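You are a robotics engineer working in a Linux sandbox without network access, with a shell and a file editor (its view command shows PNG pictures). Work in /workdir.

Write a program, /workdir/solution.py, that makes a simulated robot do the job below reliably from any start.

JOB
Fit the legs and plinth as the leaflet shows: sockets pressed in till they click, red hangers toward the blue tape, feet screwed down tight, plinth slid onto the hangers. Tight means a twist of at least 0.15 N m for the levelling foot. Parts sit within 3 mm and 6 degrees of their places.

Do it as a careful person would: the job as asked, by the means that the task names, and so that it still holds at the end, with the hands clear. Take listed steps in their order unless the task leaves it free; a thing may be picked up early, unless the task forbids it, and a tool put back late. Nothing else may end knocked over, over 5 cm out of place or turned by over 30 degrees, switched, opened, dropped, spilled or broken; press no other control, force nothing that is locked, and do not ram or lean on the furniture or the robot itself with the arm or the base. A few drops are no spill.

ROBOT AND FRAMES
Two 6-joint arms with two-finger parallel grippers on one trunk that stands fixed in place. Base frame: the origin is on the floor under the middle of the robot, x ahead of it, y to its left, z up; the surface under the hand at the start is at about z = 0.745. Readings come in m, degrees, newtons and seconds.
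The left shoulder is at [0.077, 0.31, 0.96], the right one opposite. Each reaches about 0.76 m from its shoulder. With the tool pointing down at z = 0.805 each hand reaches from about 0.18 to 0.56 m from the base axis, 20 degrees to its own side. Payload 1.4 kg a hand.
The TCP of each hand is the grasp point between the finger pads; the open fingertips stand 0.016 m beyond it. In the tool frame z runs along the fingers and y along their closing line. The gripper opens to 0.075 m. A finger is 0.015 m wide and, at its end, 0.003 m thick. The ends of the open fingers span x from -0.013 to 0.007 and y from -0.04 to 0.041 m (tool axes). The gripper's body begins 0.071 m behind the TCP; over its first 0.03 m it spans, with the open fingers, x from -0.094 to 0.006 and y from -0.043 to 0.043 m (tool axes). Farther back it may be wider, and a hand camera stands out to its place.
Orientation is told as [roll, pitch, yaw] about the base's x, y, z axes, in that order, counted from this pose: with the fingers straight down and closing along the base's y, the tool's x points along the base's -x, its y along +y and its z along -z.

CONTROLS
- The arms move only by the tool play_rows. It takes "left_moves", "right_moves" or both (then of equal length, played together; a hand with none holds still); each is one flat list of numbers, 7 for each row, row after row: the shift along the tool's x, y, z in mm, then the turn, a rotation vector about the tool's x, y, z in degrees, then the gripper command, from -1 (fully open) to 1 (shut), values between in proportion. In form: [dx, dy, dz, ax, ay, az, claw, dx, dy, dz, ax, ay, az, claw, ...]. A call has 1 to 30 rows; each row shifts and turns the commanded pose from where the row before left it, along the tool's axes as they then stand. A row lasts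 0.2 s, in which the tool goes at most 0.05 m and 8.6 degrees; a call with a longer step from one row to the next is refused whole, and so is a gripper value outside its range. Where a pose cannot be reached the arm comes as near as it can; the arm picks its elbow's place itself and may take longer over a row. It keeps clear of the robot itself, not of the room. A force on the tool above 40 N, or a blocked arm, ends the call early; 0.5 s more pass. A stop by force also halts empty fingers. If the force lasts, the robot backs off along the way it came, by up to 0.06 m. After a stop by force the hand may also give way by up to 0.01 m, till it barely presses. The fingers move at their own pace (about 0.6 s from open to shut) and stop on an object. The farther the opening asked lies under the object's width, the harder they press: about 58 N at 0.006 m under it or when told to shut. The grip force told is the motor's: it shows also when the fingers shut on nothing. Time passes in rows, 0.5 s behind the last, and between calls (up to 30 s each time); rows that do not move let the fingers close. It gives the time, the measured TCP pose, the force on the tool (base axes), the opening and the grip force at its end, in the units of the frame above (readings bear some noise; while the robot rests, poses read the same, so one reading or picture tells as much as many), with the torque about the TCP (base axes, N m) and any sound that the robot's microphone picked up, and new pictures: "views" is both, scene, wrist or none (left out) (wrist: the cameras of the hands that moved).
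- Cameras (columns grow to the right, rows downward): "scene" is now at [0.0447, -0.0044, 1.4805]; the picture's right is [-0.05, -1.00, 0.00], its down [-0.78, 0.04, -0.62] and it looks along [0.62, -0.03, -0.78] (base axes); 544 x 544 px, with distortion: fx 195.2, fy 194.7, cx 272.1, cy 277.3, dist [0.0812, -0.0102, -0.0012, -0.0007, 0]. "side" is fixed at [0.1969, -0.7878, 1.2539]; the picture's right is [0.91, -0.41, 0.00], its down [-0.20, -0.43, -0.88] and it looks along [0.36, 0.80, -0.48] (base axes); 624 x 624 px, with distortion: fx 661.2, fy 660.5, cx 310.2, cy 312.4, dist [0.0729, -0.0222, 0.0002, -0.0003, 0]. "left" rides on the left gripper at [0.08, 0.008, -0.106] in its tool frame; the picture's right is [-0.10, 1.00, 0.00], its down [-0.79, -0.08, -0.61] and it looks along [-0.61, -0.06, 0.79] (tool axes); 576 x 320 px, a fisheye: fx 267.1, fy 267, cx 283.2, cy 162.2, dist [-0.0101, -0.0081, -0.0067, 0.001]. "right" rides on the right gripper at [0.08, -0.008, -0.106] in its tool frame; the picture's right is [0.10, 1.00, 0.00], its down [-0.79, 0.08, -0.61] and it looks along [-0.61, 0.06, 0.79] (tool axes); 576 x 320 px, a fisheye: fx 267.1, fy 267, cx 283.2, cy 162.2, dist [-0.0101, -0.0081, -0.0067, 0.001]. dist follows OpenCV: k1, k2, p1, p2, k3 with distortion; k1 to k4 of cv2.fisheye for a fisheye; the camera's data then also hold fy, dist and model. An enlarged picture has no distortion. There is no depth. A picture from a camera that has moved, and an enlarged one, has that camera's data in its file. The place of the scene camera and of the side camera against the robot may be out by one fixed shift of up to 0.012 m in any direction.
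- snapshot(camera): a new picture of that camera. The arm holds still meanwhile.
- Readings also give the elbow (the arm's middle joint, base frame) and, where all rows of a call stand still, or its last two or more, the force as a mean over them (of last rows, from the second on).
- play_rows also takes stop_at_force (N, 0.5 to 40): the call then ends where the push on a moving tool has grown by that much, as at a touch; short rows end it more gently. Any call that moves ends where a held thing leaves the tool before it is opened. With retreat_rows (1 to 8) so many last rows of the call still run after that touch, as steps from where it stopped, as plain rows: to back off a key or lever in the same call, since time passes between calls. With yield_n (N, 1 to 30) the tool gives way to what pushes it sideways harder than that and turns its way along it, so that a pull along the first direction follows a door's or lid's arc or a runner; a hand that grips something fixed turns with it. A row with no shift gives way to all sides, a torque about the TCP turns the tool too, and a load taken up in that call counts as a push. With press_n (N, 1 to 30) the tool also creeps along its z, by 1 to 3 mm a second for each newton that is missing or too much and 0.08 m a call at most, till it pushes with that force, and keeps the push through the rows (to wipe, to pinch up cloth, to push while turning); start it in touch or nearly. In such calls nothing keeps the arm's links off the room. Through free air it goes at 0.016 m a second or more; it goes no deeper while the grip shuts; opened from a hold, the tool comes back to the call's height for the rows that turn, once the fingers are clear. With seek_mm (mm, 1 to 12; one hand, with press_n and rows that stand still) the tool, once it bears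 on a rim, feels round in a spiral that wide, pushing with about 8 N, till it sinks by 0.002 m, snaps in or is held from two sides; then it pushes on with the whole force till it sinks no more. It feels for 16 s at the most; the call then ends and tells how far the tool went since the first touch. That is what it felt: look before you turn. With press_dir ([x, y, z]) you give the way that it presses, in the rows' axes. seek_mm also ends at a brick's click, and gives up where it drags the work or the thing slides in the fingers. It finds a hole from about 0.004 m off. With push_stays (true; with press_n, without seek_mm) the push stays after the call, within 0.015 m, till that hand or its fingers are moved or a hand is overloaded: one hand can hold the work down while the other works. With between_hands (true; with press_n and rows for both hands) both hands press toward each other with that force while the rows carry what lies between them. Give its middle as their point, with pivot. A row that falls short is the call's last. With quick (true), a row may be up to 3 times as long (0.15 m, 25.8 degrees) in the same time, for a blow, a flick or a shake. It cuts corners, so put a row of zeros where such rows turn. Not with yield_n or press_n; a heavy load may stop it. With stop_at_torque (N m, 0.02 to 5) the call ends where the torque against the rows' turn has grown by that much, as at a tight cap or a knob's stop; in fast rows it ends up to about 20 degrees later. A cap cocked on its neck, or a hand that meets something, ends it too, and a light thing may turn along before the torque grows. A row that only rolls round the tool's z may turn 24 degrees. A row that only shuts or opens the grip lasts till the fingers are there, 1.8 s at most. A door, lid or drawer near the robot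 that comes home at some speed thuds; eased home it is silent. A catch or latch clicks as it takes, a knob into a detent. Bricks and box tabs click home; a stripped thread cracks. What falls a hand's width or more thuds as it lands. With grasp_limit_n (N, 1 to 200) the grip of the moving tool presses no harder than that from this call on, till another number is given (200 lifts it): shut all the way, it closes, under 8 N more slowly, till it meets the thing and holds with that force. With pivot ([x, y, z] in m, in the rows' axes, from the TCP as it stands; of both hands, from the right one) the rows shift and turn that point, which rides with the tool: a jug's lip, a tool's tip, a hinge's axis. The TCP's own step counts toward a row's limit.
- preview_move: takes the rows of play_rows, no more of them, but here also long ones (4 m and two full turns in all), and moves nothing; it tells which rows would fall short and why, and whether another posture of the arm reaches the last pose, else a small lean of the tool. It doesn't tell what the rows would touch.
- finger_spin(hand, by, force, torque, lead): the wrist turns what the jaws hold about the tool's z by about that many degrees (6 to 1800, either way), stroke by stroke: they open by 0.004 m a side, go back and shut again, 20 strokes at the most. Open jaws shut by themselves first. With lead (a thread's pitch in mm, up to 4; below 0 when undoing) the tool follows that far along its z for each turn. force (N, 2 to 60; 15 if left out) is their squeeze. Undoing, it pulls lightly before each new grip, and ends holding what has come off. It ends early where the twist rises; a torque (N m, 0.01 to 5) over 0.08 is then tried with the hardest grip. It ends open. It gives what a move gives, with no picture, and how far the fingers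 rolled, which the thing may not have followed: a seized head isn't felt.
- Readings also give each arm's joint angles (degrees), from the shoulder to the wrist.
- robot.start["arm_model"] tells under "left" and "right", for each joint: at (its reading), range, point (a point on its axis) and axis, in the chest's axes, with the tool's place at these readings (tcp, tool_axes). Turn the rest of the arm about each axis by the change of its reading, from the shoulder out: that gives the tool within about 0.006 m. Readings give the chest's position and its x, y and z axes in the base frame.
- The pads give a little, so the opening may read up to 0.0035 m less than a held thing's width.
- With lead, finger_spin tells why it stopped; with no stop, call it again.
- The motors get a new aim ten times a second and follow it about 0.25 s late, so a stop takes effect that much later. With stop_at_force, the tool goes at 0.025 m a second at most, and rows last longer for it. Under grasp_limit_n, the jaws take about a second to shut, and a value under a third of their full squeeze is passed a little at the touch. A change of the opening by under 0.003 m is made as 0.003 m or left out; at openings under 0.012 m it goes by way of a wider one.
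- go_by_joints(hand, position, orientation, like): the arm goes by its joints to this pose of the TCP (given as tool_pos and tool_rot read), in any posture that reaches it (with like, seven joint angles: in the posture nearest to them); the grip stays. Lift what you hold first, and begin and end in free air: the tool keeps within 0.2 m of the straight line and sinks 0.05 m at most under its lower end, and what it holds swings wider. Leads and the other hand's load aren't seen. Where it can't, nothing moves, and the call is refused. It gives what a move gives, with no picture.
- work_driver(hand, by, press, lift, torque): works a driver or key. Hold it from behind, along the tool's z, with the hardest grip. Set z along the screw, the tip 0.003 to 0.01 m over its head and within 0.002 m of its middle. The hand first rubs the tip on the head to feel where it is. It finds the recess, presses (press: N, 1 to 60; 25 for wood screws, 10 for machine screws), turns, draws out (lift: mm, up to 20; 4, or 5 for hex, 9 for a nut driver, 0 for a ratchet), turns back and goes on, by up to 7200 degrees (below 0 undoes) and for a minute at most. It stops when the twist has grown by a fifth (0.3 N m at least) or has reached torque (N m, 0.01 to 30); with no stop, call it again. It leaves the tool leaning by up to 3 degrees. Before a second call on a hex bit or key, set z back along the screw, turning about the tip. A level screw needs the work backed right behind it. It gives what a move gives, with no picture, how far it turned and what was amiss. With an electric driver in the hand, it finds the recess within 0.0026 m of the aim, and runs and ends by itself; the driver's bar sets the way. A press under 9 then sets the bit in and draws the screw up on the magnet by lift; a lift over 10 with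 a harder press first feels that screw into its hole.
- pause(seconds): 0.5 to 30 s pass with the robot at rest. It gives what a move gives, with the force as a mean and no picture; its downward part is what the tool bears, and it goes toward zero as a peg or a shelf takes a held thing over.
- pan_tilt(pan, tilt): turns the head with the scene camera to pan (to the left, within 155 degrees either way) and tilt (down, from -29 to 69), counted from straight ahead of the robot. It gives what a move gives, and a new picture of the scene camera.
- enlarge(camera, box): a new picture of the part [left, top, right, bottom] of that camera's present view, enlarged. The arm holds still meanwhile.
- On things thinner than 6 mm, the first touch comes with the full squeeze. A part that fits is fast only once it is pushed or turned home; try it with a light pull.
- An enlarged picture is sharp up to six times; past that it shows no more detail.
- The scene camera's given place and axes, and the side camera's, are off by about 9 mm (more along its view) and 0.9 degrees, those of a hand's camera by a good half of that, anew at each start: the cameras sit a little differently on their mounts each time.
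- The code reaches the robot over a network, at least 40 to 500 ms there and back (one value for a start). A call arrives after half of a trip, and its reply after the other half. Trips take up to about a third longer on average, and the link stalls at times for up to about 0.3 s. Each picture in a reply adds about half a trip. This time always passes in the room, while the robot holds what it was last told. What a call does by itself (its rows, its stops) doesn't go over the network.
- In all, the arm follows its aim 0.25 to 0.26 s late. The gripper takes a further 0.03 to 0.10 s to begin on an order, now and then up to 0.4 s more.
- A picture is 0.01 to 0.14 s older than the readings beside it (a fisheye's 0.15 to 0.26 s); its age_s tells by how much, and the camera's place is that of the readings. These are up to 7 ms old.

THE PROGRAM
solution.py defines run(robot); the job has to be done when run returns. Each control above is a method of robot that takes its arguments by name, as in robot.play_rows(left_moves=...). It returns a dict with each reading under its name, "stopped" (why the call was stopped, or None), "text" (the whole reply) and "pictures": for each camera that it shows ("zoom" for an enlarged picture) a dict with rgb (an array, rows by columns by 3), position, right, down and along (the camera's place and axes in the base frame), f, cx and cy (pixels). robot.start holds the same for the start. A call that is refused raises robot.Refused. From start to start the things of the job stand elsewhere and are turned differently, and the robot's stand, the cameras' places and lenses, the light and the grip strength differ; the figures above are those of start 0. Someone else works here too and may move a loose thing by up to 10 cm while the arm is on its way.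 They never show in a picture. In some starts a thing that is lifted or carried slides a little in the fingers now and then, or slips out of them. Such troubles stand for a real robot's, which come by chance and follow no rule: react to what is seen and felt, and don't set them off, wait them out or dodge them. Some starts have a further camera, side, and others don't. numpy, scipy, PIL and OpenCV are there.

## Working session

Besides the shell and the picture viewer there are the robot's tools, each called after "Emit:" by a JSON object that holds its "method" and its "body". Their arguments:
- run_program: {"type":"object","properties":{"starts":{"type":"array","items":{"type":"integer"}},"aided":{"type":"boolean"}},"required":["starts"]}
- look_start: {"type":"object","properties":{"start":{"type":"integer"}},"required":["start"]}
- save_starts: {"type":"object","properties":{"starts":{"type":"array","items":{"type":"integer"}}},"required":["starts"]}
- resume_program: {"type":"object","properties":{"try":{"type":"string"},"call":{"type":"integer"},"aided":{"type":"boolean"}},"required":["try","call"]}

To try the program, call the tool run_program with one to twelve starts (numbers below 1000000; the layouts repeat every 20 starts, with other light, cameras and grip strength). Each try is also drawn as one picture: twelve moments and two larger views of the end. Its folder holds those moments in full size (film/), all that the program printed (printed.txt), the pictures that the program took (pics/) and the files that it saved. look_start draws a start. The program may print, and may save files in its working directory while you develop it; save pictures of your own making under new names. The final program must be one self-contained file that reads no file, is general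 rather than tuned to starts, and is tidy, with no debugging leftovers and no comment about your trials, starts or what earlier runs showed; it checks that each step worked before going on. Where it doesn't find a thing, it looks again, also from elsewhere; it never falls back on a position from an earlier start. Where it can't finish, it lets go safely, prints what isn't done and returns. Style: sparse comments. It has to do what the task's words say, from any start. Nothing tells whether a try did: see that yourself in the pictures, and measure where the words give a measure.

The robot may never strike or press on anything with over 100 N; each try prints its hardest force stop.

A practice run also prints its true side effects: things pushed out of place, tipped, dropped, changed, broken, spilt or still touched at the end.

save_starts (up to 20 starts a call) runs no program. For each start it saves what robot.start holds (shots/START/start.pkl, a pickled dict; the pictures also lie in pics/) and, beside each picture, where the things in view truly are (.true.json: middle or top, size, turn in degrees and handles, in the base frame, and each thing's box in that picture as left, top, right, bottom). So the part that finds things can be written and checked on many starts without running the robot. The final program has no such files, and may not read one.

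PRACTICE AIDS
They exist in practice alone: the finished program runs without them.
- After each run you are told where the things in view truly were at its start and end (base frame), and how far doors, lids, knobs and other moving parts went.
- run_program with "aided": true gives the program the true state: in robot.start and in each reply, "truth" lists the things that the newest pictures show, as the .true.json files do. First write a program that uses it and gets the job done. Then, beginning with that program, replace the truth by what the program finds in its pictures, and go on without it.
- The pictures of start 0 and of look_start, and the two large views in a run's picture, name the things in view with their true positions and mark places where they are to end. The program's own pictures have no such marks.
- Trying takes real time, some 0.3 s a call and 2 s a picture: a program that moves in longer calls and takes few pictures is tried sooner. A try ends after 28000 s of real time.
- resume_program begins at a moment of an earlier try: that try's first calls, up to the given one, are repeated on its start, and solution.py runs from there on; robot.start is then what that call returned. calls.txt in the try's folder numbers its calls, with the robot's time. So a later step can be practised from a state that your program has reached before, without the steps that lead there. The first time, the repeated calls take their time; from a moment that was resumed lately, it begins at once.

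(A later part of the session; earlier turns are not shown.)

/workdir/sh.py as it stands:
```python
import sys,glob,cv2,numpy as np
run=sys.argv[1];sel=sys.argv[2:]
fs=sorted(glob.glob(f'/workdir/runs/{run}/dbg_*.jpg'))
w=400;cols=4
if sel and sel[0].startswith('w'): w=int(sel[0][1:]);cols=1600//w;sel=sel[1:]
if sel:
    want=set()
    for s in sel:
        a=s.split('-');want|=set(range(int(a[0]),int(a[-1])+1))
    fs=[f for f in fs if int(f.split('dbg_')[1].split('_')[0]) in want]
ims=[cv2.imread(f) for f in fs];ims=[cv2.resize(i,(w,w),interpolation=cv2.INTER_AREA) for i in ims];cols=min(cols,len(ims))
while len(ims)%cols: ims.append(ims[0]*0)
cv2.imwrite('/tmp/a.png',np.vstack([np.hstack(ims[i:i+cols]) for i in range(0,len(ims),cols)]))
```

Emit:
{"method": "run_program", "body": {"starts": [301,1020,1079,1071,1006,1063,1068,416,417,418]}}

```text
start 301: the program ran to its end; ended at 3317 s after 1666 calls; force stops 1, the hardest at 45 N; side effects: none; picture: runs/034_start301/film.png
truly, at the start (base frame, m): upturned unit floor middle [0.565, -0.04, 0.765], turned -90.0 degrees; square leg post middle [0.604, 0.152, 0.793], turned 105.0 degrees; square leg post middle [0.409, 0.194, 0.793], turned -72.0 degrees; square leg post middle [0.397, 0.306, 0.793], turned 64.0 degrees; square leg post middle [0.766, 0.306, 0.758], turned 11.0 degrees; plinth hanger middle [0.4, -0.038, 0.762], turned -148.0 degrees; plinth hanger middle [0.502, -0.317, 0.762], turned -176.0 degrees; short plinth middle [0.55, -0.421, 0.798], turned 180.0 degrees; knock in leg socket middle [0.648, 0.328, 0.772], turned 7.0 degrees; knock in leg socket middle [0.519, 0.39, 0.768], turned 85.0 degrees; knock in leg socket middle [0.468, 0.27, 0.772], turned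 117.0 degrees; knock in leg socket middle [0.513, 0.169, 0.773], turned 117.0 degrees; levelling foot middle [0.415, -0.233, 0.768], turned -171.0 degrees; levelling foot middle [0.686, -0.348, 0.768], turned -9.0 degrees; levelling foot middle [0.568, -0.277, 0.769], turned 39.0 degrees; levelling foot middle [0.577, -0.366, 0.768], turned -14.0 degrees
truly, at the end (base frame, m): upturned unit floor middle [0.481, -0.005, 0.765], turned -108.0 degrees; square leg post middle [0.436, 0.099, 0.817], turned 162.0 degrees; square leg post middle [0.504, -0.102, 0.817], turned 70.0 degrees; square leg post middle [0.556, 0.06, 0.817], turned 72.0 degrees; square leg post middle [0.383, -0.062, 0.817], turned 162.0 degrees; plinth hanger middle [0.511, -0.105, 0.808], turned -110.0 degrees; plinth hanger middle [0.564, 0.058, 0.808], turned -108.0 degrees; short plinth middle [0.609, -0.421, 0.798], turned -180.0 degrees; knock in leg socket middle [0.556, 0.06, 0.782], turned -18.0 degrees; knock in leg socket middle [0.436, 0.099, 0.782], turned -18.0 degrees; knock in leg socket middle [0.383, -0.062, 0.782], turned 162.0 degrees; knock in leg socket middle [0.504, -0.102, 0.782], turned -108.0 degrees; levelling foot middle [0.556, 0.06, 0.855], turned -172.0 degrees; levelling foot middle [0.461, -0.487, 0.759], turned 142.0 degrees; levelling foot middle [0.504, -0.102, 0.855], turned 173.0 degrees; levelling foot middle [0.42, -0.51, 0.759], turned -10.0 degrees
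Giving up: the foot is not in the fingers
Not done: 2 x foot, 1 x plinth

start 1020: the program ran to its end; ended at 1875 s after 1118 calls; force stops 0; side effects: none; picture: runs/034_start1020/film.png
truly, at the start (base frame, m): upturned unit floor middle [0.517, -0.01, 0.765], turned -94.0 degrees; square leg post middle [0.562, 0.248, 0.793], turned -9.0 degrees; square leg post middle [0.431, 0.195, 0.793], turned 44.0 degrees; square leg post middle [0.526, 0.348, 0.793], turned 71.0 degrees; square leg post middle [0.356, 0.234, 0.793], turned -1.0 degrees; plinth hanger middle [0.383, -0.244, 0.762], turned -170.0 degrees; plinth hanger middle [0.453, -0.301, 0.762], turned -27.0 degrees; short plinth middle [0.497, -0.404, 0.798], turned 179.0 degrees; knock in leg socket middle [0.352, 0.385, 0.768], turned 53.0 degrees; knock in leg socket middle [0.645, 0.336, 0.772], turned -64.0 degrees; knock in leg socket middle [0.428, 0.286, 0.772], turned -30.0 degrees; knock in leg socket middle [0.642, 0.256, 0.772], turned -154.0 degrees; levelling foot middle [0.599, -0.224, 0.769], turned -91.0 degrees; levelling foot middle [0.357, -0.317, 0.768], turned 0.0 degrees; levelling foot middle [0.519, -0.223, 0.769], turned -91.0 degrees; levelling foot middle [0.518, -0.303, 0.769], turned -91.0 degrees
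truly, at the end (base frame, m): upturned unit floor middle [0.438, 0.009, 0.765], turned -114.0 degrees; square leg post middle [0.334, -0.038, 0.817], turned -116.0 degrees; square leg post middle [0.519, 0.065, 0.817], turned 66.0 degrees; square leg post middle [0.404, 0.117, 0.817], turned -26.0 degrees; square leg post middle [0.45, -0.09, 0.817], turned -24.0 degrees; plinth hanger middle [0.456, -0.094, 0.808], turned -114.0 degrees; plinth hanger middle [0.526, 0.062, 0.808], turned -115.0 degrees; short plinth middle [0.518, -0.029, 0.818], turned -114.0 degrees; knock in leg socket middle [0.404, 0.117, 0.782], turned -24.0 degrees; knock in leg socket middle [0.45, -0.09, 0.782], turned -114.0 degrees; knock in leg socket middle [0.334, -0.038, 0.782], turned -24.0 degrees; knock in leg socket middle [0.52, 0.065, 0.782], turned 156.0 degrees; levelling foot middle [0.404, 0.117, 0.855], turned -33.0 degrees; levelling foot middle [0.519, 0.065, 0.855], turned 84.0 degrees; levelling foot middle [0.45, -0.09, 0.855], turned -27.0 degrees; levelling foot middle [0.334, -0.038, 0.855], turned 150.0 degrees

start 1079: the program ran to its end; ended at 2185 s after 1242 calls; force stops 0; side effects: none; picture: runs/034_start1079/film.png
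truly, at the start (base frame, m): upturned unit floor middle [0.407, 0.015, 0.765], turned -90.0 degrees; square leg post middle [0.464, 0.425, 0.793], turned 164.0 degrees; square leg post middle [0.525, 0.413, 0.793], turned 169.0 degrees; square leg post middle [0.379, 0.402, 0.793], turned -96.0 degrees; square leg post middle [0.437, 0.382, 0.793], turned -171.0 degrees; plinth hanger middle [0.318, -0.164, 0.762], turned -131.0 degrees; plinth hanger middle [0.327, -0.251, 0.762], turned 94.0 degrees; short plinth middle [0.395, -0.366, 0.798], turned -180.0 degrees; knock in leg socket middle [0.547, 0.278, 0.768], turned 119.0 degrees; knock in leg socket middle [0.47, 0.196, 0.772], turned -19.0 degrees; knock in leg socket middle [0.253, 0.383, 0.772], turned -51.0 degrees; knock in leg socket middle [0.365, 0.195, 0.772], turned 112.0 degrees; levelling foot middle [0.479, -0.144, 0.768], turned 156.0 degrees; levelling foot middle [0.533, -0.264, 0.768], turned -99.0 degrees; levelling foot middle [0.414, -0.185, 0.769], turned -90.0 degrees; levelling foot middle [0.42, -0.296, 0.769], turned 36.0 degrees
truly, at the end (base frame, m): upturned unit floor middle [0.332, -0.026, 0.765], turned -94.0 degrees; square leg post middle [0.264, 0.065, 0.817], turned -6.0 degrees; square leg post middle [0.251, -0.105, 0.817], turned 84.0 degrees; square leg post middle [0.378, -0.114, 0.817], turned 178.0 degrees; square leg post middle [0.39, 0.055, 0.817], turned 178.0 degrees; plinth hanger middle [0.386, -0.114, 0.808], turned -91.0 degrees; plinth hanger middle [0.398, 0.055, 0.808], turned -90.0 degrees; short plinth middle [0.423, -0.029, 0.818], turned -94.0 degrees; knock in leg socket middle [0.378, -0.114, 0.782], turned -4.0 degrees; knock in leg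 socket middle [0.264, 0.065, 0.782], turned -4.0 degrees; knock in leg socket middle [0.251, -0.105, 0.782], turned -4.0 degrees; knock in leg socket middle [0.39, 0.055, 0.782], turned 86.0 degrees; levelling foot middle [0.39, 0.055, 0.855], turned 145.0 degrees; levelling foot middle [0.251, -0.105, 0.855], turned -89.0 degrees; levelling foot middle [0.264, 0.065, 0.855], turned 71.0 degrees; levelling foot middle [0.378, -0.114, 0.855], turned 47.0 degrees

start 1071: the program ran to its end; ended at 2077 s after 1138 calls; force stops 0; side effects: none; picture: runs/034_start1071/film.png
truly, at the start (base frame, m): upturned unit floor middle [0.465, 0.01, 0.765], turned -90.0 degrees; square leg post middle [0.312, 0.278, 0.793], turned -5.0 degrees; square leg post middle [0.673, 0.238, 0.76], turned -112.0 degrees; square leg post middle [0.637, 0.188, 0.783], turned 90.0 degrees; square leg post middle [0.349, 0.34, 0.793], turned 103.0 degrees; plinth hanger middle [0.3, -0.233, 0.762], turned 129.0 degrees; plinth hanger middle [0.402, -0.308, 0.762], turned -153.0 degrees; short plinth middle [0.45, -0.371, 0.798], turned 180.0 degrees; knock in leg socket middle [0.573, 0.394, 0.772], turned 37.0 degrees; knock in leg socket middle [0.427, 0.297, 0.773], turned -112.0 degrees; knock in leg socket middle [0.358, 0.197, 0.772], turned -47.0 degrees; knock in leg socket middle [0.472, 0.396, 0.772], turned -109.0 degrees; levelling foot middle [0.283, -0.054, 0.759], turned 10.0 degrees; levelling foot middle [0.584, -0.288, 0.769], turned 111.0 degrees; levelling foot middle [0.432, -0.207, 0.768], turned 82.0 degrees; levelling foot middle [0.47, -0.27, 0.769], turned -90.0 degrees
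truly, at the end (base frame, m): upturned unit floor middle [0.399, -0.028, 0.765], turned -94.0 degrees; square leg post middle [0.457, 0.052, 0.817], turned -94.0 degrees; square leg post middle [0.318, -0.109, 0.818], turned -96.0 degrees; square leg post middle [0.331, 0.062, 0.817], turned 84.0 degrees; square leg post middle [0.444, -0.117, 0.817], turned 176.0 degrees; plinth hanger middle [0.452, -0.118, 0.808], turned -94.0 degrees; plinth hanger middle [0.464, 0.051, 0.808], turned -94.0 degrees; short plinth middle [0.487, -0.035, 0.818], turned -94.0 degrees; knock in leg socket middle [0.457, 0.053, 0.782], turned -4.0 degrees; knock in leg socket middle [0.445, -0.117, 0.782], turned -94.0 degrees; knock in leg socket middle [0.318, -0.108, 0.783], turned -94.0 degrees; knock in leg socket middle [0.331, 0.062, 0.782], turned 176.0 degrees; levelling foot middle [0.457, 0.052, 0.855], turned -7.0 degrees; levelling foot middle [0.318, -0.109, 0.856], turned 102.0 degrees; levelling foot middle [0.444, -0.117, 0.855], turned 166.0 degrees; levelling foot middle [0.331, 0.062, 0.855], turned 67.0 degrees

start 1006: the program ran to its end; ended at 1893 s after 1118 calls; force stops 0; side effects: none; picture: runs/034_start1006/film.png
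truly, at the start (base frame, m): upturned unit floor middle [0.456, 0.079, 0.765], turned -91.0 degrees; square leg post middle [0.519, 0.409, 0.793], turned -2.0 degrees; square leg post middle [0.307, 0.121, 0.793], turned -178.0 degrees; square leg post middle [0.389, 0.351, 0.793], turned -37.0 degrees; square leg post middle [0.341, 0.316, 0.793], turned 16.0 degrees; plinth hanger middle [0.407, -0.14, 0.762], turned -150.0 degrees; plinth hanger middle [0.377, -0.21, 0.762], turned -94.0 degrees; short plinth middle [0.435, -0.302, 0.798], turned 179.0 degrees; knock in leg socket middle [0.459, 0.467, 0.772], turned 39.0 degrees; knock in leg socket middle [0.283, 0.218, 0.768], turned 81.0 degrees; knock in leg socket middle [0.295, 0.449, 0.772], turned -61.0 degrees; knock in leg socket middle [0.552, 0.464, 0.772], turned -100.0 degrees; levelling foot middle [0.571, -0.136, 0.769], turned 34.0 degrees; levelling foot middle [0.537, -0.203, 0.769], turned -91.0 degrees; levelling foot middle [0.484, -0.138, 0.769], turned -80.0 degrees; levelling foot middle [0.475, -0.249, 0.768], turned -105.0 degrees
truly, at the end (base frame, m): upturned unit floor middle [0.372, 0.069, 0.765], turned -112.0 degrees; square leg post middle [0.452, 0.128, 0.817], turned 157.0 degrees; square leg post middle [0.387, -0.029, 0.817], turned 67.0 degrees; square leg post middle [0.334, 0.176, 0.817], turned 158.0 degrees; square leg post middle [0.271, 0.018, 0.817], turned -114.0 degrees; plinth hanger middle [0.459, 0.125, 0.808], turned -114.0 degrees; plinth hanger middle [0.394, -0.033, 0.808], turned -115.0 degrees; short plinth middle [0.455, 0.033, 0.818], turned -112.0 degrees; knock in leg socket middle [0.27, 0.019, 0.782], turned -112.0 degrees; knock in leg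 socket middle [0.388, -0.029, 0.782], turned -112.0 degrees; knock in leg socket middle [0.334, 0.176, 0.782], turned -112.0 degrees; knock in leg socket middle [0.452, 0.128, 0.782], turned 158.0 degrees; levelling foot middle [0.334, 0.176, 0.855], turned 102.0 degrees; levelling foot middle [0.272, 0.018, 0.856], turned 156.0 degrees; levelling foot middle [0.452, 0.128, 0.855], turned -133.0 degrees; levelling foot middle [0.387, -0.029, 0.855], turned -24.0 degrees

start 1063: the program ran to its end; ended at 2068 s after 1212 calls; force stops 0; side effects: none; picture: runs/034_start1063/film.png
truly, at the start (base frame, m): upturned unit floor middle [0.408, 0.012, 0.765], turned -90.0 degrees; square leg post middle [0.45, 0.293, 0.793], turned 175.0 degrees; square leg post middle [0.272, 0.409, 0.793], turned -164.0 degrees; square leg post middle [0.264, 0.225, 0.793], turned -134.0 degrees; square leg post middle [0.243, 0.017, 0.793], turned 135.0 degrees; plinth hanger middle [0.236, -0.301, 0.761], turned -116.0 degrees; plinth hanger middle [0.345, -0.258, 0.762], turned 157.0 degrees; short plinth middle [0.431, -0.337, 0.798], turned 6.0 degrees; knock in leg socket middle [0.552, 0.386, 0.768], turned 136.0 degrees; knock in leg socket middle [0.366, 0.349, 0.772], turned 25.0 degrees; knock in leg socket middle [0.454, 0.392, 0.772], turned -93.0 degrees; knock in leg socket middle [0.281, 0.333, 0.772], turned 164.0 degrees; levelling foot middle [0.543, -0.162, 0.768], turned -170.0 degrees; levelling foot middle [0.496, -0.267, 0.769], turned -90.0 degrees; levelling foot middle [0.348, -0.168, 0.768], turned 14.0 degrees; levelling foot middle [0.416, -0.268, 0.769], turned -90.0 degrees
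truly, at the end (base frame, m): upturned unit floor middle [0.353, -0.026, 0.765], turned -72.0 degrees; square leg post middle [0.375, 0.07, 0.817], turned 18.0 degrees; square leg post middle [0.308, -0.13, 0.817], turned 106.0 degrees; square leg post middle [0.255, 0.031, 0.817], turned 106.0 degrees; square leg post middle [0.428, -0.092, 0.817], turned 18.0 degrees; plinth hanger middle [0.382, 0.072, 0.808], turned -72.0 degrees; plinth hanger middle [0.435, -0.09, 0.808], turned -72.0 degrees; short plinth middle [0.437, -0.001, 0.818], turned -72.0 degrees; knock in leg socket middle [0.428, -0.091, 0.782], turned 18.0 degrees; knock in leg socket middle [0.376, 0.07, 0.782], turned 18.0 degrees; knock in leg socket middle [0.307, -0.13, 0.782], turned -162.0 degrees; knock in leg socket middle [0.255, 0.031, 0.782], turned 108.0 degrees; levelling foot middle [0.375, 0.07, 0.855], turned -146.0 degrees; levelling foot middle [0.428, -0.092, 0.855], turned 105.0 degrees; levelling foot middle [0.255, 0.031, 0.855], turned 3.0 degrees; levelling foot middle [0.308, -0.13, 0.855], turned -161.0 degrees

start 1068: the program ran to its end; ended at 1974 s after 1167 calls; force stops 0; side effects: none; picture: runs/034_start1068/film.png
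truly, at the start (base frame, m): upturned unit floor middle [0.458, -0.034, 0.765], turned -89.0 degrees; square leg post middle [0.399, 0.173, 0.793], turned -80.0 degrees; square leg post middle [0.295, 0.03, 0.793], turned -25.0 degrees; square leg post middle [0.565, 0.246, 0.793], turned -55.0 degrees; square leg post middle [0.521, 0.248, 0.793], turned -86.0 degrees; plinth hanger middle [0.297, -0.35, 0.762], turned -58.0 degrees; plinth hanger middle [0.385, -0.296, 0.762], turned 8.0 degrees; short plinth middle [0.449, -0.415, 0.798], turned -179.0 degrees; knock in leg socket middle [0.427, 0.39, 0.768], turned -33.0 degrees; knock in leg socket middle [0.417, 0.282, 0.773], turned -25.0 degrees; knock in leg socket middle [0.279, 0.311, 0.768], turned 84.0 degrees; knock in leg socket middle [0.538, 0.383, 0.768], turned -100.0 degrees; levelling foot middle [0.499, -0.226, 0.769], turned 12.0 degrees; levelling foot middle [0.585, -0.317, 0.768], turned -152.0 degrees; levelling foot middle [0.293, -0.238, 0.768], turned 57.0 degrees; levelling foot middle [0.459, -0.29, 0.769], turned -9.0 degrees
truly, at the end (base frame, m): upturned unit floor middle [0.385, -0.074, 0.765], turned -90.0 degrees; square leg post middle [0.436, -0.159, 0.817], turned -1.0 degrees; square leg post middle [0.437, 0.011, 0.817], turned 0.0 degrees; square leg post middle [0.311, 0.012, 0.817], turned 178.0 degrees; square leg post middle [0.308, -0.158, 0.817], turned 180.0 degrees; plinth hanger middle [0.444, -0.159, 0.808], turned -90.0 degrees; plinth hanger middle [0.444, 0.011, 0.808], turned -90.0 degrees; short plinth middle [0.475, -0.073, 0.818], turned -90.0 degrees; knock in leg socket middle [0.309, -0.158, 0.783], turned 180.0 degrees; knock in leg socket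 middle [0.311, 0.012, 0.782], turned -90.0 degrees; knock in leg socket middle [0.436, -0.159, 0.782], turned 180.0 degrees; knock in leg socket middle [0.438, 0.011, 0.782], turned 90.0 degrees; levelling foot middle [0.437, 0.011, 0.855], turned 12.0 degrees; levelling foot middle [0.311, 0.012, 0.855], turned 148.0 degrees; levelling foot middle [0.308, -0.157, 0.856], turned 58.0 degrees; levelling foot middle [0.436, -0.159, 0.855], turned -113.0 degrees

start 416: the program ran to its end; ended at 2000 s after 1215 calls; force stops 0; side effects: none; picture: runs/034_start416/film.png
truly, at the start (base frame, m): upturned unit floor middle [0.414, 0.035, 0.765], turned -90.0 degrees; square leg post middle [0.248, 0.296, 0.793], turned 121.0 degrees; square leg post middle [0.289, 0.522, 0.758], turned -5.0 degrees; square leg post middle [0.614, 0.361, 0.758], turned -93.0 degrees; square leg post middle [0.252, 0.421, 0.793], turned 141.0 degrees; plinth hanger middle [0.253, -0.179, 0.762], turned 106.0 degrees; plinth hanger middle [0.298, -0.278, 0.762], turned 19.0 degrees; short plinth middle [0.398, -0.346, 0.798], turned 180.0 degrees; knock in leg socket middle [0.419, 0.349, 0.773], turned -66.0 degrees; knock in leg socket middle [0.314, 0.304, 0.772], turned 157.0 degrees; knock in leg socket middle [0.395, 0.451, 0.772], turned 148.0 degrees; knock in leg socket middle [0.297, 0.23, 0.772], turned 172.0 degrees; levelling foot middle [0.247, -0.112, 0.768], turned -84.0 degrees; levelling foot middle [0.565, -0.217, 0.764], turned -29.0 degrees; levelling foot middle [0.254, 0.111, 0.768], turned -103.0 degrees; levelling foot middle [0.382, -0.251, 0.769], turned -131.0 degrees
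truly, at the end (base frame, m): upturned unit floor middle [0.342, -0.007, 0.765], turned -93.0 degrees; square leg post middle [0.398, 0.075, 0.817], turned -3.0 degrees; square leg post middle [0.272, 0.082, 0.817], turned 86.0 degrees; square leg post middle [0.263, -0.088, 0.817], turned 175.0 degrees; square leg post middle [0.389, -0.095, 0.817], turned 87.0 degrees; plinth hanger middle [0.405, 0.074, 0.808], turned -93.0 degrees; plinth hanger middle [0.397, -0.096, 0.808], turned -93.0 degrees; short plinth middle [0.43, -0.012, 0.818], turned -93.0 degrees; knock in leg socket middle [0.399, 0.075, 0.782], turned -93.0 degrees; knock in leg socket middle [0.39, -0.095, 0.782], turned 87.0 degrees; knock in leg socket middle [0.272, 0.082, 0.782], turned -3.0 degrees; knock in leg socket middle [0.263, -0.088, 0.782], turned 177.0 degrees; levelling foot middle [0.272, 0.082, 0.855], turned 160.0 degrees; levelling foot middle [0.263, -0.088, 0.855], turned 138.0 degrees; levelling foot middle [0.398, 0.075, 0.855], turned -156.0 degrees; levelling foot middle [0.389, -0.095, 0.855], turned -121.0 degrees

start 417: the program ran to its end; ended at 1861 s after 1176 calls; force stops 0; side effects: none; picture: runs/034_start417/film.png
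truly, at the start (base frame, m): upturned unit floor middle [0.465, 0.06, 0.765], turned -90.0 degrees; square leg post middle [0.458, 0.411, 0.793], turned -104.0 degrees; square leg post middle [0.367, 0.523, 0.758], turned 100.0 degrees; square leg post middle [0.536, 0.394, 0.793], turned -9.0 degrees; square leg post middle [0.532, 0.443, 0.793], turned -79.0 degrees; plinth hanger middle [0.295, -0.102, 0.762], turned 165.0 degrees; plinth hanger middle [0.332, -0.246, 0.762], turned 167.0 degrees; short plinth middle [0.45, -0.321, 0.798], turned -180.0 degrees; knock in leg socket middle [0.605, 0.37, 0.768], turned -12.0 degrees; knock in leg socket middle [0.514, 0.292, 0.773], turned 128.0 degrees; knock in leg socket middle [0.425, 0.332, 0.772], turned -141.0 degrees; knock in leg socket middle [0.383, 0.248, 0.772], turned -36.0 degrees; levelling foot middle [0.584, -0.127, 0.769], turned 106.0 degrees; levelling foot middle [0.6, -0.234, 0.768], turned 43.0 degrees; levelling foot middle [0.47, -0.14, 0.769], turned -90.0 degrees; levelling foot middle [0.456, -0.256, 0.769], turned 122.0 degrees
truly, at the end (base frame, m): upturned unit floor middle [0.392, 0.058, 0.765], turned -112.0 degrees; square leg post middle [0.472, 0.117, 0.817], turned -111.0 degrees; square leg post middle [0.291, 0.006, 0.817], turned -23.0 degrees; square leg post middle [0.408, -0.041, 0.817], turned 159.0 degrees; square leg post middle [0.354, 0.164, 0.817], turned -113.0 degrees; plinth hanger middle [0.479, 0.115, 0.808], turned -111.0 degrees; plinth hanger middle [0.416, -0.043, 0.808], turned -109.0 degrees; short plinth middle [0.475, 0.026, 0.818], turned -111.0 degrees; knock in leg socket middle [0.472, 0.117, 0.782], turned 68.0 degrees; knock in leg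 socket middle [0.409, -0.041, 0.782], turned 158.0 degrees; knock in leg socket middle [0.291, 0.006, 0.782], turned -112.0 degrees; knock in leg socket middle [0.354, 0.164, 0.782], turned 158.0 degrees; levelling foot middle [0.354, 0.164, 0.855], turned 177.0 degrees; levelling foot middle [0.291, 0.006, 0.855], turned 14.0 degrees; levelling foot middle [0.408, -0.041, 0.855], turned -23.0 degrees; levelling foot middle [0.472, 0.118, 0.855], turned -49.0 degrees

start 418: the program ran to its end; ended at 1909 s after 1169 calls; force stops 0; side effects: none; picture: runs/034_start418/film.png
truly, at the start (base frame, m): upturned unit floor middle [0.473, -0.005, 0.765], turned -91.0 degrees; square leg post middle [0.339, 0.39, 0.793], turned 134.0 degrees; square leg post middle [0.39, 0.442, 0.784], turned 133.0 degrees; square leg post middle [0.586, 0.393, 0.793], turned 164.0 degrees; square leg post middle [0.304, -0.033, 0.793], turned 73.0 degrees; plinth hanger middle [0.295, 0.027, 0.76], turned -155.0 degrees; plinth hanger middle [0.342, -0.32, 0.762], turned -159.0 degrees; short plinth middle [0.45, -0.386, 0.798], turned 179.0 degrees; knock in leg socket middle [0.56, 0.303, 0.773], turned -91.0 degrees; knock in leg socket middle [0.373, 0.207, 0.772], turned -159.0 degrees; knock in leg socket middle [0.379, 0.291, 0.772], turned 0.0 degrees; knock in leg socket middle [0.501, 0.392, 0.772], turned -25.0 degrees; levelling foot middle [0.554, -0.207, 0.769], turned -91.0 degrees; levelling foot middle [0.598, -0.319, 0.768], turned 149.0 degrees; levelling foot middle [0.474, -0.206, 0.769], turned -91.0 degrees; levelling foot middle [0.511, -0.33, 0.768], turned 158.0 degrees
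truly, at the end (base frame, m): upturned unit floor middle [0.404, -0.031, 0.765], turned -103.0 degrees; square leg post middle [0.35, 0.068, 0.817], turned -14.0 degrees; square leg post middle [0.473, 0.04, 0.817], turned 167.0 degrees; square leg post middle [0.312, -0.098, 0.817], turned 76.0 degrees; square leg post middle [0.435, -0.126, 0.817], turned -13.0 degrees; plinth hanger middle [0.48, 0.038, 0.808], turned -103.0 degrees; plinth hanger middle [0.443, -0.128, 0.808], turned -103.0 degrees; short plinth middle [0.49, -0.052, 0.818], turned -103.0 degrees; knock in leg socket middle [0.474, 0.04, 0.782], turned 167.0 degrees; knock in leg socket middle [0.436, -0.126, 0.782], turned 167.0 degrees; knock in leg socket middle [0.35, 0.068, 0.782], turned -103.0 degrees; knock in leg socket middle [0.312, -0.098, 0.782], turned -103.0 degrees; levelling foot middle [0.312, -0.098, 0.855], turned -106.0 degrees; levelling foot middle [0.473, 0.04, 0.855], turned -135.0 degrees; levelling foot middle [0.435, -0.126, 0.855], turned -134.0 degrees; levelling foot middle [0.35, 0.068, 0.855], turned 159.0 degrees
```

```bash
cd /workdir; for d in runs/034_*; do echo "$d: $(grep -c TROUBLE $d/log.txt) troubles; $(grep 'END' $d/log.txt)"; done; grep -n "TROUBLE\|MOVE\|SURVEY\|STEP\|  !" runs/034_start301/log.txt | cut -c1-200 | tail -100
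```

```text
runs/034_start1006: 0 troubles; [1118 1891] END real 4184.14 cpu 244.57
runs/034_start1020: 0 troubles; [1118 1873] END real 4339.35 cpu 197.98
runs/034_start1063: 1 troubles; [1212 2065] END real 4530.91 cpu 285.46
runs/034_start1068: 1 troubles; [1167 1974] END real 4141.2 cpu 263.0
runs/034_start1071: 0 troubles; [1138 2074] END real 4368.46 cpu 199.11
runs/034_start1079: 1 troubles; [1242 2182] END real 4535.07 cpu 247.03
runs/034_start301: 13 troubles; [1666 3317] END real 6124.9 cpu 597.0
runs/034_start416: 1 troubles; [1215 1999] END real 4179.31 cpu 256.51
runs/034_start417: 1 troubles; [1176 1860] END real 4126.64 cpu 219.22
runs/034_start418: 0 troubles; [1169 1908] END real 4151.14 cpu 200.75
60:[150 325]       ! play_rows snap None
65:[156 331] STEP socket 0
67:[156 331] MOVE left socket 0.25 False [0.51 0.18 0.76] [0.41 0.45 0.76] 2.43 0.0
69:[161 348] STEP socket 0
71:[161 348] MOVE left socket 0.12 False [0.48 0.15 0.76] [0.41 0.45 0.76] 0.57 0.0
76:[176 373] STEP socket 0
78:[176 373] MOVE right hanger 0.4 False [ 0.39 -0.02  0.76] [ 0.42 -0.52  0.74] 1.05 0.0
83:[196 418] STEP socket 0
92:[222 452]     #36 SURVEY board [0.48 0.01] -110.94 0.96 missing [0, 0, 0, 0, 1] [('post', 'any way', 0.75), ('post', 'any way', 0.76)]
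93:[222 452] STEP socket 0
95:[222 452] MOVE left socket 8.45 False [0.42 0.44 0.76] [0.44 0.03 0.78] 2.2 0.0
100:[239 502] STEP socket 0
102:[239 502] MOVE right socket 0.74 True [0.44 0.02 0.78] [ 0.5  -0.09  0.77] 7.5 7.5
115:[269 562]       ! play_rows snap None
120:[275 568] STEP socket 1
122:[275 568] MOVE left socket 19.43 True [0.64 0.33 0.77] [0.56 0.07 0.77] 29.24 37.5
131:[300 615]       ! play_rows None stopped in row 6 (left hand): the arm was blocked; the commanded pose is now the measured one
136:[307 622] STEP socket 1
141:[318 637]       ! play_rows snap None
146:[324 644] STEP post 5
148:[324 644] MOVE left post 8.09 True [0.39 0.31 0.75] [0.56 0.07 0.78] 29.37 30.0
161:[350 687] STEP post 4
163:[350 687] MOVE left post 9.07 False [0.4  0.2  0.75] [0.4  0.04 0.77] 0.21 0.0
168:[364 712] STEP post 4
170:[364 712] MOVE right post 1.39 True [0.4  0.04 0.77] [ 0.5  -0.09  0.78] 15.0 15.0
183:[392 765] STEP post 7
185:[392 765] MOVE left post 30.43 False [0.58 0.15 0.78] [0.43 0.07 0.79] 23.96 30.0
187:[397 782] TROUBLE the post is not where it was
192:[411 794]     #76 SURVEY board [0.48 0.01] -109.01 0.88 missing [0, 0, 0, 0, 1] []
205:[439 889] STEP post 7
207:[439 889] MOVE left post 11.01 True [0.67 0.1  0.77] [0.43 0.12 0.78] 49.43 37.5
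209:[444 906] STEP post 7
211:[444 906] MOVE left post 32.97 False [0.62 0.17 0.77] [0.43 0.07 0.79] 46.19 45.0
213:[446 913] STEP post 7
215:[446 913] MOVE left post 14.15 True [0.67 0.1  0.77] [0.43 0.12 0.78] 46.2 45.0
228:[472 956] STEP post 6
230:[472 956] MOVE left post 51.32 False [0.71 0.3  0.76] [0.4  0.48 0.76] 47.11 48.0
235:[491 994] STEP post 6
237:[491 994] MOVE left post 17.52 False [0.4  0.48 0.76] [0.39 0.04 0.77] 30.0 60.0
242:[506 1022] STEP post 6
244:[506 1022] MOVE right post 0.0 True [0.39 0.04 0.77] [ 0.37 -0.04  0.78] 0.0 0.0
257:[537 1083] STEP hanger 9
259:[537 1083] MOVE right hanger 20.02 False [ 0.49 -0.3   0.76] [0.42 0.03 0.77] 0.12 0.0
264:[556 1120] STEP hanger 9
266:[556 1120] MOVE left hanger 12.1 True [0.42 0.03 0.77] [0.55 0.08 0.8 ] 30.0 30.0
281:[587 1179] STEP hanger 8
283:[587 1179] MOVE right hanger 11.63 True [ 0.42 -0.51  0.74] [ 0.49 -0.09  0.8 ] 7.55 7.5
298:[617 1240] STEP foot 11
300:[617 1240] MOVE right foot 24.18 False [ 0.41 -0.23  0.75] [0.46 0.02 0.77] 6.51 7.5
305:[633 1272] STEP foot 11
307:[633 1272] MOVE left foot 9.47 True [0.46 0.02 0.77] [0.55 0.08 0.84] 30.0 30.0
323:[668 1334] STEP foot 11
379:[796 1583]       ! play_rows None stopped in row 7 (left hand): the torque grew by the amount asked; the commanded pose is now the measured one
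394:[815 1607] STEP foot 10
396:[815 1607] MOVE right foot 1.9 True [ 0.56 -0.27  0.75] [ 0.5  -0.09  0.84] 14.41 15.0
412:[848 1670] STEP foot 10
452:[941 1862]       ! play_rows None stopped in row 26 (right hand): the torque grew by the amount asked; the commanded pose is now the measured one
466:[962 1888]       ! play_rows None stopped in row 3 (right hand): the torque grew by the amount asked; the commanded pose is now the measured one
476:[976 1905] STEP foot 13
478:[976 1905] MOVE right foot 9.98 True [ 0.57 -0.36  0.75] [0.43 0.12 0.84] 29.67 30.0
480:[978 1910] TROUBLE the foot is not where it was
487:[992 1922]     #188 SURVEY board [0.48 0.01] -110.03 0.85 missing [0, 0, 0, 0, 1] []
500:[1021 2020] STEP foot 13
502:[1021 2020] MOVE right foot 9.97 True [ 0.57 -0.36  0.75] [0.43 0.12 0.84] 28.89 30.0
503:[1024 2032] TROUBLE the arm cannot get there
510:[1038 2043]     #189 SURVEY board [0.48 0.01] -110.03 0.85 missing [0, 0, 0, 0, 1] []
513:[1043 2063] STEP foot 13
515:[1043 2063] MOVE right foot 12.37 True [ 0.57 -0.36  0.75] [0.43 0.12 0.84] 29.64 30.0
564:[1157 2247] TROUBLE the foot does not go in
565:[1162 2262] TROUBLE in let_go ot get there")
568:[1163 2263]       ! play_rows None stopped in row 3 (right hand): the force on the tool changed by as much as was asked; the commanded pose now lies on the row's line, as far along as the tool got
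576:[1178 2276]     #216 SURVEY board [0.47 0.01] -109.18 0.86 missing [0, 0, 0, 0, 1] [('foot', 'any way', 0.58)]
590:[1212 2400] STEP foot 13
592:[1212 2400] MOVE right foot 20.53 True [ 0.68 -0.34  0.75] [0.43 0.12 0.84] 36.58 37.5
593:[1215 2411] TROUBLE the arm cannot get there
601:[1229 2422]     #219 SURVEY board [0.47 0.01] -109.17 0.86 missing [0, 0, 0, 0, 1] []
604:[1234 2442] STEP foot 13
606:[1234 2442] MOVE right foot 31.01 True [ 0.68 -0.34  0.75] [0.43 0.12 0.84] 36.95 37.5
655:[1351 2629] TROUBLE the foot does not go in
656:[1355 2641] TROUBLE in let_go ot get there")
659:[1356 2642]       ! play_rows None stopped in row 2 (right hand): the force on the tool changed by as much as was asked; the commanded pose now lies on the row's line, as far along as the tool got
667:[1371 2654]     #246 SURVEY board [0.47 0.01] -109.09 0.87 missing [0, 0, 0, 0, 1] [('foot', 'any way', 0.71)]
670:[1376 2677] STEP foot 13
672:[1376 2677] MOVE right foot 41.3 True [ 0.46 -0.5   0.75] [0.43 0.12 0.84] 7.83 45.0
724:[1500 2876] TROUBLE the foot does not go in
725:[1504 2888] TROUBLE in let_go ot get there")
728:[1505 2889]       ! play_rows None stopped in row 3 (right hand): the force on the tool changed by as much as was asked; the commanded pose now lies on the row's line, as far along as the tool got
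736:[1520 2901]     #275 SURVEY board [0.47 0.  ] -107.97 0.88 missing [0, 0, 0, 1, 1] []
749:[1557 3046] STEP foot 13
751:[1557 3046] MOVE right foot 41.08 True [ 0.46 -0.48  0.75] [0.43 0.11 0.84] 8.05 45.0
754:[1568 3068] TROUBLE the foot is not in the fingers
762:[1582 3079]     #278 SURVEY board [0.47 0.  ] -107.97 0.88 missing [0, 0, 0, 0, 1] [('foot', 'any way', 0.51)]
776:[1621 3229] STEP foot 13
778:[1621 3229] MOVE right foot 41.68 True [ 0.46 -0.48  0.75] [0.43 0.11 0.84] 8.12 45.0
780:[1629 3244]       ! play_rows None stopped in row 1 (right hand): the force on the tool passed its limit at 45 N (the readings are from after the stop); the commanded pose is now the measured one
782:[1633 3249] TROUBLE the foot is not in the fingers
790:[1647 3260]     #282 SURVEY board [0.47 0.  ] -107.96 0.88 missing [0, 0, 0, 0, 1] [('foot', 'any way', 0.7)]
793:[1652 3289] STEP foot 13
795:[1652 3289] MOVE right foot 31.96 True [ 0.44 -0.49  0.75] [0.43 0.11 0.84] 21.8 30.0
798:[1663 3313] TROUBLE the foot is not in the fingers
```

```bash
cd /workdir; sed -n 1,40p runs/034_start301/log.txt | cut -c1-220; grep -n "SURVEY\|MORE" runs/034_start301/log.txt | cut -c1-160 | head -30; python3 sh.py 034_start301 w800 1 12 36 188
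```

```text
[18 8]     #1 SURVEY board [ 0.56 -0.03] -89.76 0.94 missing [0, 0, 0, 0, 0] [('socket', 'any way', 0.74), ('socket', 'any way', 0.73), ('post', 'any way', 0.74)]
[21 48]     #2 fingers 0.99/129 [-1.5  2.5  2.1  0.1  0.  -0.2]
[22 48]     #3 calibrate 0.98/394 [13.4 -8.6  4.8 -1.9 -0.6  2.7]
[24 54]     #4 calibrate 0.97/324 [ 0.6  0.7  1.3  0.2  0.1 -0.1]
[26 58]     #5 calibrate 0.99/369 [ 0.2 -0.4  0.5 -0.2 -0.1  0.3]
[28 60]     #6 calibrate 0.98/324 [-0.1  1.2  1.   0.3 -0.1  0. ]
[28 60] errors [-0.04 -0.    0.01  0.46  0.08  2.89 -0.   -0.05 -0.01 -0.24  0.06 -0.01 -6.38  7.04  0.56 -0.36 -0.28 -0.03 -0.04 -0.01  0.08]
[33 73]     #7 fingers 0.96/124 [ 1.  -2.5 -3.4  0.1  0.1  0.1]
[34 73]     #8 calibrate 1.00/379 [16.6  4.4 14.6  3.8 -4.4 -4. ]
[36 79]     #9 calibrate 1.00/362 [ 3.4 -2.   0.4  0.2 -0.1 -0.2]
[38 83]     #10 calibrate 0.99/375 [-1.   1.3  0.8  0.4  0.1 -0.3]
[40 87]     #11 calibrate 0.99/311 [-0.1 -1.2 -0.2 -0.1  0.  -0. ]
[40 87] errors [ 0.46  0.11  0.06  3.72 -0.46 -3.86  0.   -0.05 -0.09 -0.19  0.15 -0.    9.9   6.13 -0.23 -0.97  0.55  0.31  0.01  0.08 -0.12]
[51 94]     #12 SURVEY board [ 0.56 -0.03] -89.77 0.96 missing [0, 0, 0, 0, 1] [('socket', 'any way', 0.75), ('socket', 'any way', 0.75), ('post', 'any way', 0.75), ('post', 'any way', 0.76)]
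[54 133]     MORE missing [0, 0, 0, 0, 1] [('post', ('any way', 0.8636363744735718, np.float64(0.7470676256172102))), ('post', ('any way', 0.8044323921203613, np.float64(0.7561922152033831)))]
[56 137]     MORE missing [0, 0, 0, 0, 1] [('post', ('any way', 0.8636363744735718, np.float64(0.7470676256172102))), ('post', ('any way', 0.8044323921203613, np.float64(0.7561922152033831)))]
[58 142]     MORE missing [0, 0, 0, 0, 1] [('post', ('any way', 0.8636363744735718, np.float64(0.7470676256172102))), ('post', ('any way', 0.8044323921203613, np.float64(0.7561922152033831)))]
[60 146]     MORE missing [0, 0, 0, 0, 1] [('post', ('any way', 0.8636363744735718, np.float64(0.7470676256172102))), ('post', ('any way', 0.8044323921203613, np.float64(0.7561922152033831)))]
[62 152]     MORE missing [0, 0, 0, 0, 1] [('post', ('any way', 0.8636363744735718, np.float64(0.7470676256172102))), ('post', ('any way', 0.8044323921203613, np.float64(0.7561922152033831)))]
[64 157]     MORE missing [0, 0, 0, 0, 1] [('post', ('any way', 0.8636363744735718, np.float64(0.7470676256172102))), ('post', ('any way', 0.8044323921203613, np.float64(0.7561922152033831)))]
[69 170]     MORE missing [0, 0, 0, 0, 1] [('post', ('any way', 0.8636363744735718, np.float64(0.7470676256172102))), ('post', ('any way', 0.8044323921203613, np.float64(0.7561922152033831)))]
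[71 174]     MORE missing [0, 0, 0, 0, 1] [('post', ('any way', 0.8636363744735718, np.float64(0.7470676256172102))), ('post', ('any way', 0.8044323921203613, np.float64(0.7561922152033831)))]
[73 178]     MORE missing [0, 0, 0, 0, 1] [('post', ('any way', 0.8636363744735718, np.float64(0.7470676256172102))), ('post', ('any way', 0.8044323921203613, np.float64(0.7561922152033831)))]
[75 184]     MORE missing [0, 0, 0, 0, 1] [('post', ('any way', 0.8636363744735718, np.float64(0.7470676256172102))), ('post', ('any way', 0.8044323921203613, np.float64(0.7561922152033831)))]
[77 190]     MORE missing [0, 0, 0, 0, 1] [('post', ('any way', 0.8636363744735718, np.float64(0.7470676256172102))), ('post', ('any way', 0.8044323921203613, np.float64(0.7561922152033831)))]
[79 196]     MORE missing [0, 0, 0, 0, 1] [('post', ('any way', 0.8636363744735718, np.float64(0.7470676256172102))), ('post', ('any way', 0.8044323921203613, np.float64(0.7561922152033831)))]
[79 196] STEP socket 3
[79 196] MOVE left socket 1.46 True [0.51 0.39 0.76] [0.48 0.05 0.77] 4.23 15.0
[84 213]     #13 locate socket 0.94/235 [-0.5  5.4 -4.8  1.7 -1.2  1.3]
[89 220]   take [-0.1   0.83  0.1   0.06  0.05 -0.07] width 33.2 34.5
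[93 226]     #14 in hand 0.91/195 [-2.4  0.3  0.5  0.5 -1.2  0.3]
[93 226]     #15 floor 0.99 0.98/325 [-0.4 -0.6 -0.8  0.  -0.1 -0.2]
[99 231]     #16 in hand 0.90/196 [ 0.4 -0.2 -0.4  0.3 -0.1  0.5]
[99 231]     #17 floor 0.99 1.00/248 [-1.5 -1.4 -1.  -0.1  0.1 -0.1]
[99 231]   poised [-0.33 -0.7   1.28 -0.57 -0.14 -0.57]
[102 243]   corner [ 0.71  0.71 -0.  ] [0.78 0.76 4.7  0.48] lean 13.77 depth 6.79 [ 0.37  1.71  3.21  0.14 -0.2   0.57]
[103 245]   press 14 [-0.18  2.49  1.03  0.33 -0.09  0.61] [-1.75  1.11 14.3 ] None 
[104 247]       ! play_rows snap None
[104 247]   press 22 [-1.21  3.07 -4.73  0.51  0.22  0.56] [ 1.52 -1.37 21.22] None snap
[110 253]     #18 floor 0.99 0.99/290 [ 0.7  2.5 -0.5 -0.  -0.   0. ]
1:[18 8]     #1 SURVEY board [ 0.56 -0.03] -89.76 0.94 missing [0, 0, 0, 0, 0] [('socket', 'any way', 0.74), ('socket', 'any way', 0.73), ('post', 'any way', 0.
14:[51 94]     #12 SURVEY board [ 0.56 -0.03] -89.77 0.96 missing [0, 0, 0, 0, 1] [('socket', 'any way', 0.75), ('socket', 'any way', 0.75), ('post', 'any way',
15:[54 133]     MORE missing [0, 0, 0, 0, 1] [('post', ('any way', 0.8636363744735718, np.float64(0.7470676256172102))), ('post', ('any way', 0.8044323921203613
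16:[56 137]     MORE missing [0, 0, 0, 0, 1] [('post', ('any way', 0.8636363744735718, np.float64(0.7470676256172102))), ('post', ('any way', 0.8044323921203613
17:[58 142]     MORE missing [0, 0, 0, 0, 1] [('post', ('any way', 0.8636363744735718, np.float64(0.7470676256172102))), ('post', ('any way', 0.8044323921203613
18:[60 146]     MORE missing [0, 0, 0, 0, 1] [('post', ('any way', 0.8636363744735718, np.float64(0.7470676256172102))), ('post', ('any way', 0.8044323921203613
19:[62 152]     MORE missing [0, 0, 0, 0, 1] [('post', ('any way', 0.8636363744735718, np.float64(0.7470676256172102))), ('post', ('any way', 0.8044323921203613
20:[64 157]     MORE missing [0, 0, 0, 0, 1] [('post', ('any way', 0.8636363744735718, np.float64(0.7470676256172102))), ('post', ('any way', 0.8044323921203613
21:[69 170]     MORE missing [0, 0, 0, 0, 1] [('post', ('any way', 0.8636363744735718, np.float64(0.7470676256172102))), ('post', ('any way', 0.8044323921203613
22:[71 174]     MORE missing [0, 0, 0, 0, 1] [('post', ('any way', 0.8636363744735718, np.float64(0.7470676256172102))), ('post', ('any way', 0.8044323921203613
23:[73 178]     MORE missing [0, 0, 0, 0, 1] [('post', ('any way', 0.8636363744735718, np.float64(0.7470676256172102))), ('post', ('any way', 0.8044323921203613
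24:[75 184]     MORE missing [0, 0, 0, 0, 1] [('post', ('any way', 0.8636363744735718, np.float64(0.7470676256172102))), ('post', ('any way', 0.8044323921203613
25:[77 190]     MORE missing [0, 0, 0, 0, 1] [('post', ('any way', 0.8636363744735718, np.float64(0.7470676256172102))), ('post', ('any way', 0.8044323921203613
26:[79 196]     MORE missing [0, 0, 0, 0, 1] [('post', ('any way', 0.8636363744735718, np.float64(0.7470676256172102))), ('post', ('any way', 0.8044323921203613
92:[222 452]     #36 SURVEY board [0.48 0.01] -110.94 0.96 missing [0, 0, 0, 0, 1] [('post', 'any way', 0.75), ('post', 'any way', 0.76)]
192:[411 794]     #76 SURVEY board [0.48 0.01] -109.01 0.88 missing [0, 0, 0, 0, 1] []
193:[414 812]     MORE missing [0, 0, 0, 0, 1] [('foot', ('as before', 0.9606092572212219, np.float64(0.828582349378134))), ('post', ('lying', 0.886493504047393
194:[416 816]     MORE missing [0, 0, 0, 0, 1] [('foot', ('as before', 0.9606092572212219, np.float64(0.828582349378134))), ('post', ('lying', 0.886493504047393
195:[418 822]     MORE missing [0, 0, 0, 0, 1] [('foot', ('as before', 0.9606092572212219, np.float64(0.828582349378134))), ('post', ('lying', 0.886493504047393
196:[420 826]     MORE missing [0, 0, 0, 0, 1] [('foot', ('as before', 0.9606092572212219, np.float64(0.828582349378134))), ('post', ('lying', 0.886493504047393
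197:[422 834]     MORE missing [0, 0, 0, 0, 1] [('foot', ('as before', 0.9606092572212219, np.float64(0.828582349378134))), ('post', ('lying', 0.886493504047393
198:[427 850]     MORE missing [0, 0, 0, 0, 1] [('foot', ('as before', 0.9606092572212219, np.float64(0.828582349378134))), ('post', ('lying', 0.886493504047393
199:[429 855]     MORE missing [0, 0, 0, 0, 1] [('foot', ('as before', 0.9606092572212219, np.float64(0.828582349378134))), ('post', ('lying', 0.886493504047393
200:[431 862]     MORE missing [0, 0, 0, 0, 1] [('foot', ('as before', 0.9606092572212219, np.float64(0.828582349378134))), ('post', ('lying', 0.886493504047393
201:[433 867]     MORE missing [0, 0, 0, 0, 1] [('foot', ('as before', 0.9606092572212219, np.float64(0.828582349378134))), ('post', ('lying', 0.886493504047393
202:[435 874]     MORE missing [0, 0, 0, 0, 1] [('foot', ('as before', 0.9606092572212219, np.float64(0.828582349378134))), ('post', ('lying', 0.886493504047393
203:[437 883]     MORE missing [0, 0, 0, 0, 1] [('foot', ('as before', 0.9606092572212219, np.float64(0.828582349378134))), ('post', ('lying', 0.886493504047393
204:[439 889]     MORE missing [0, 0, 0, 0, 1] [('foot', ('as before', 0.9606092572212219, np.float64(0.828582349378134))), ('post', ('lying', 0.886493504047393
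487:[992 1922]     #188 SURVEY board [0.48 0.01] -110.03 0.85 missing [0, 0, 0, 0, 1] []
488:[995 1940]     MORE missing [0, 0, 0, 0, 1] [('foot', ('as before', 0.976038932800293, np.float64(0.9013971763973806))), ('foot', ('as before', 0.9708029031
```

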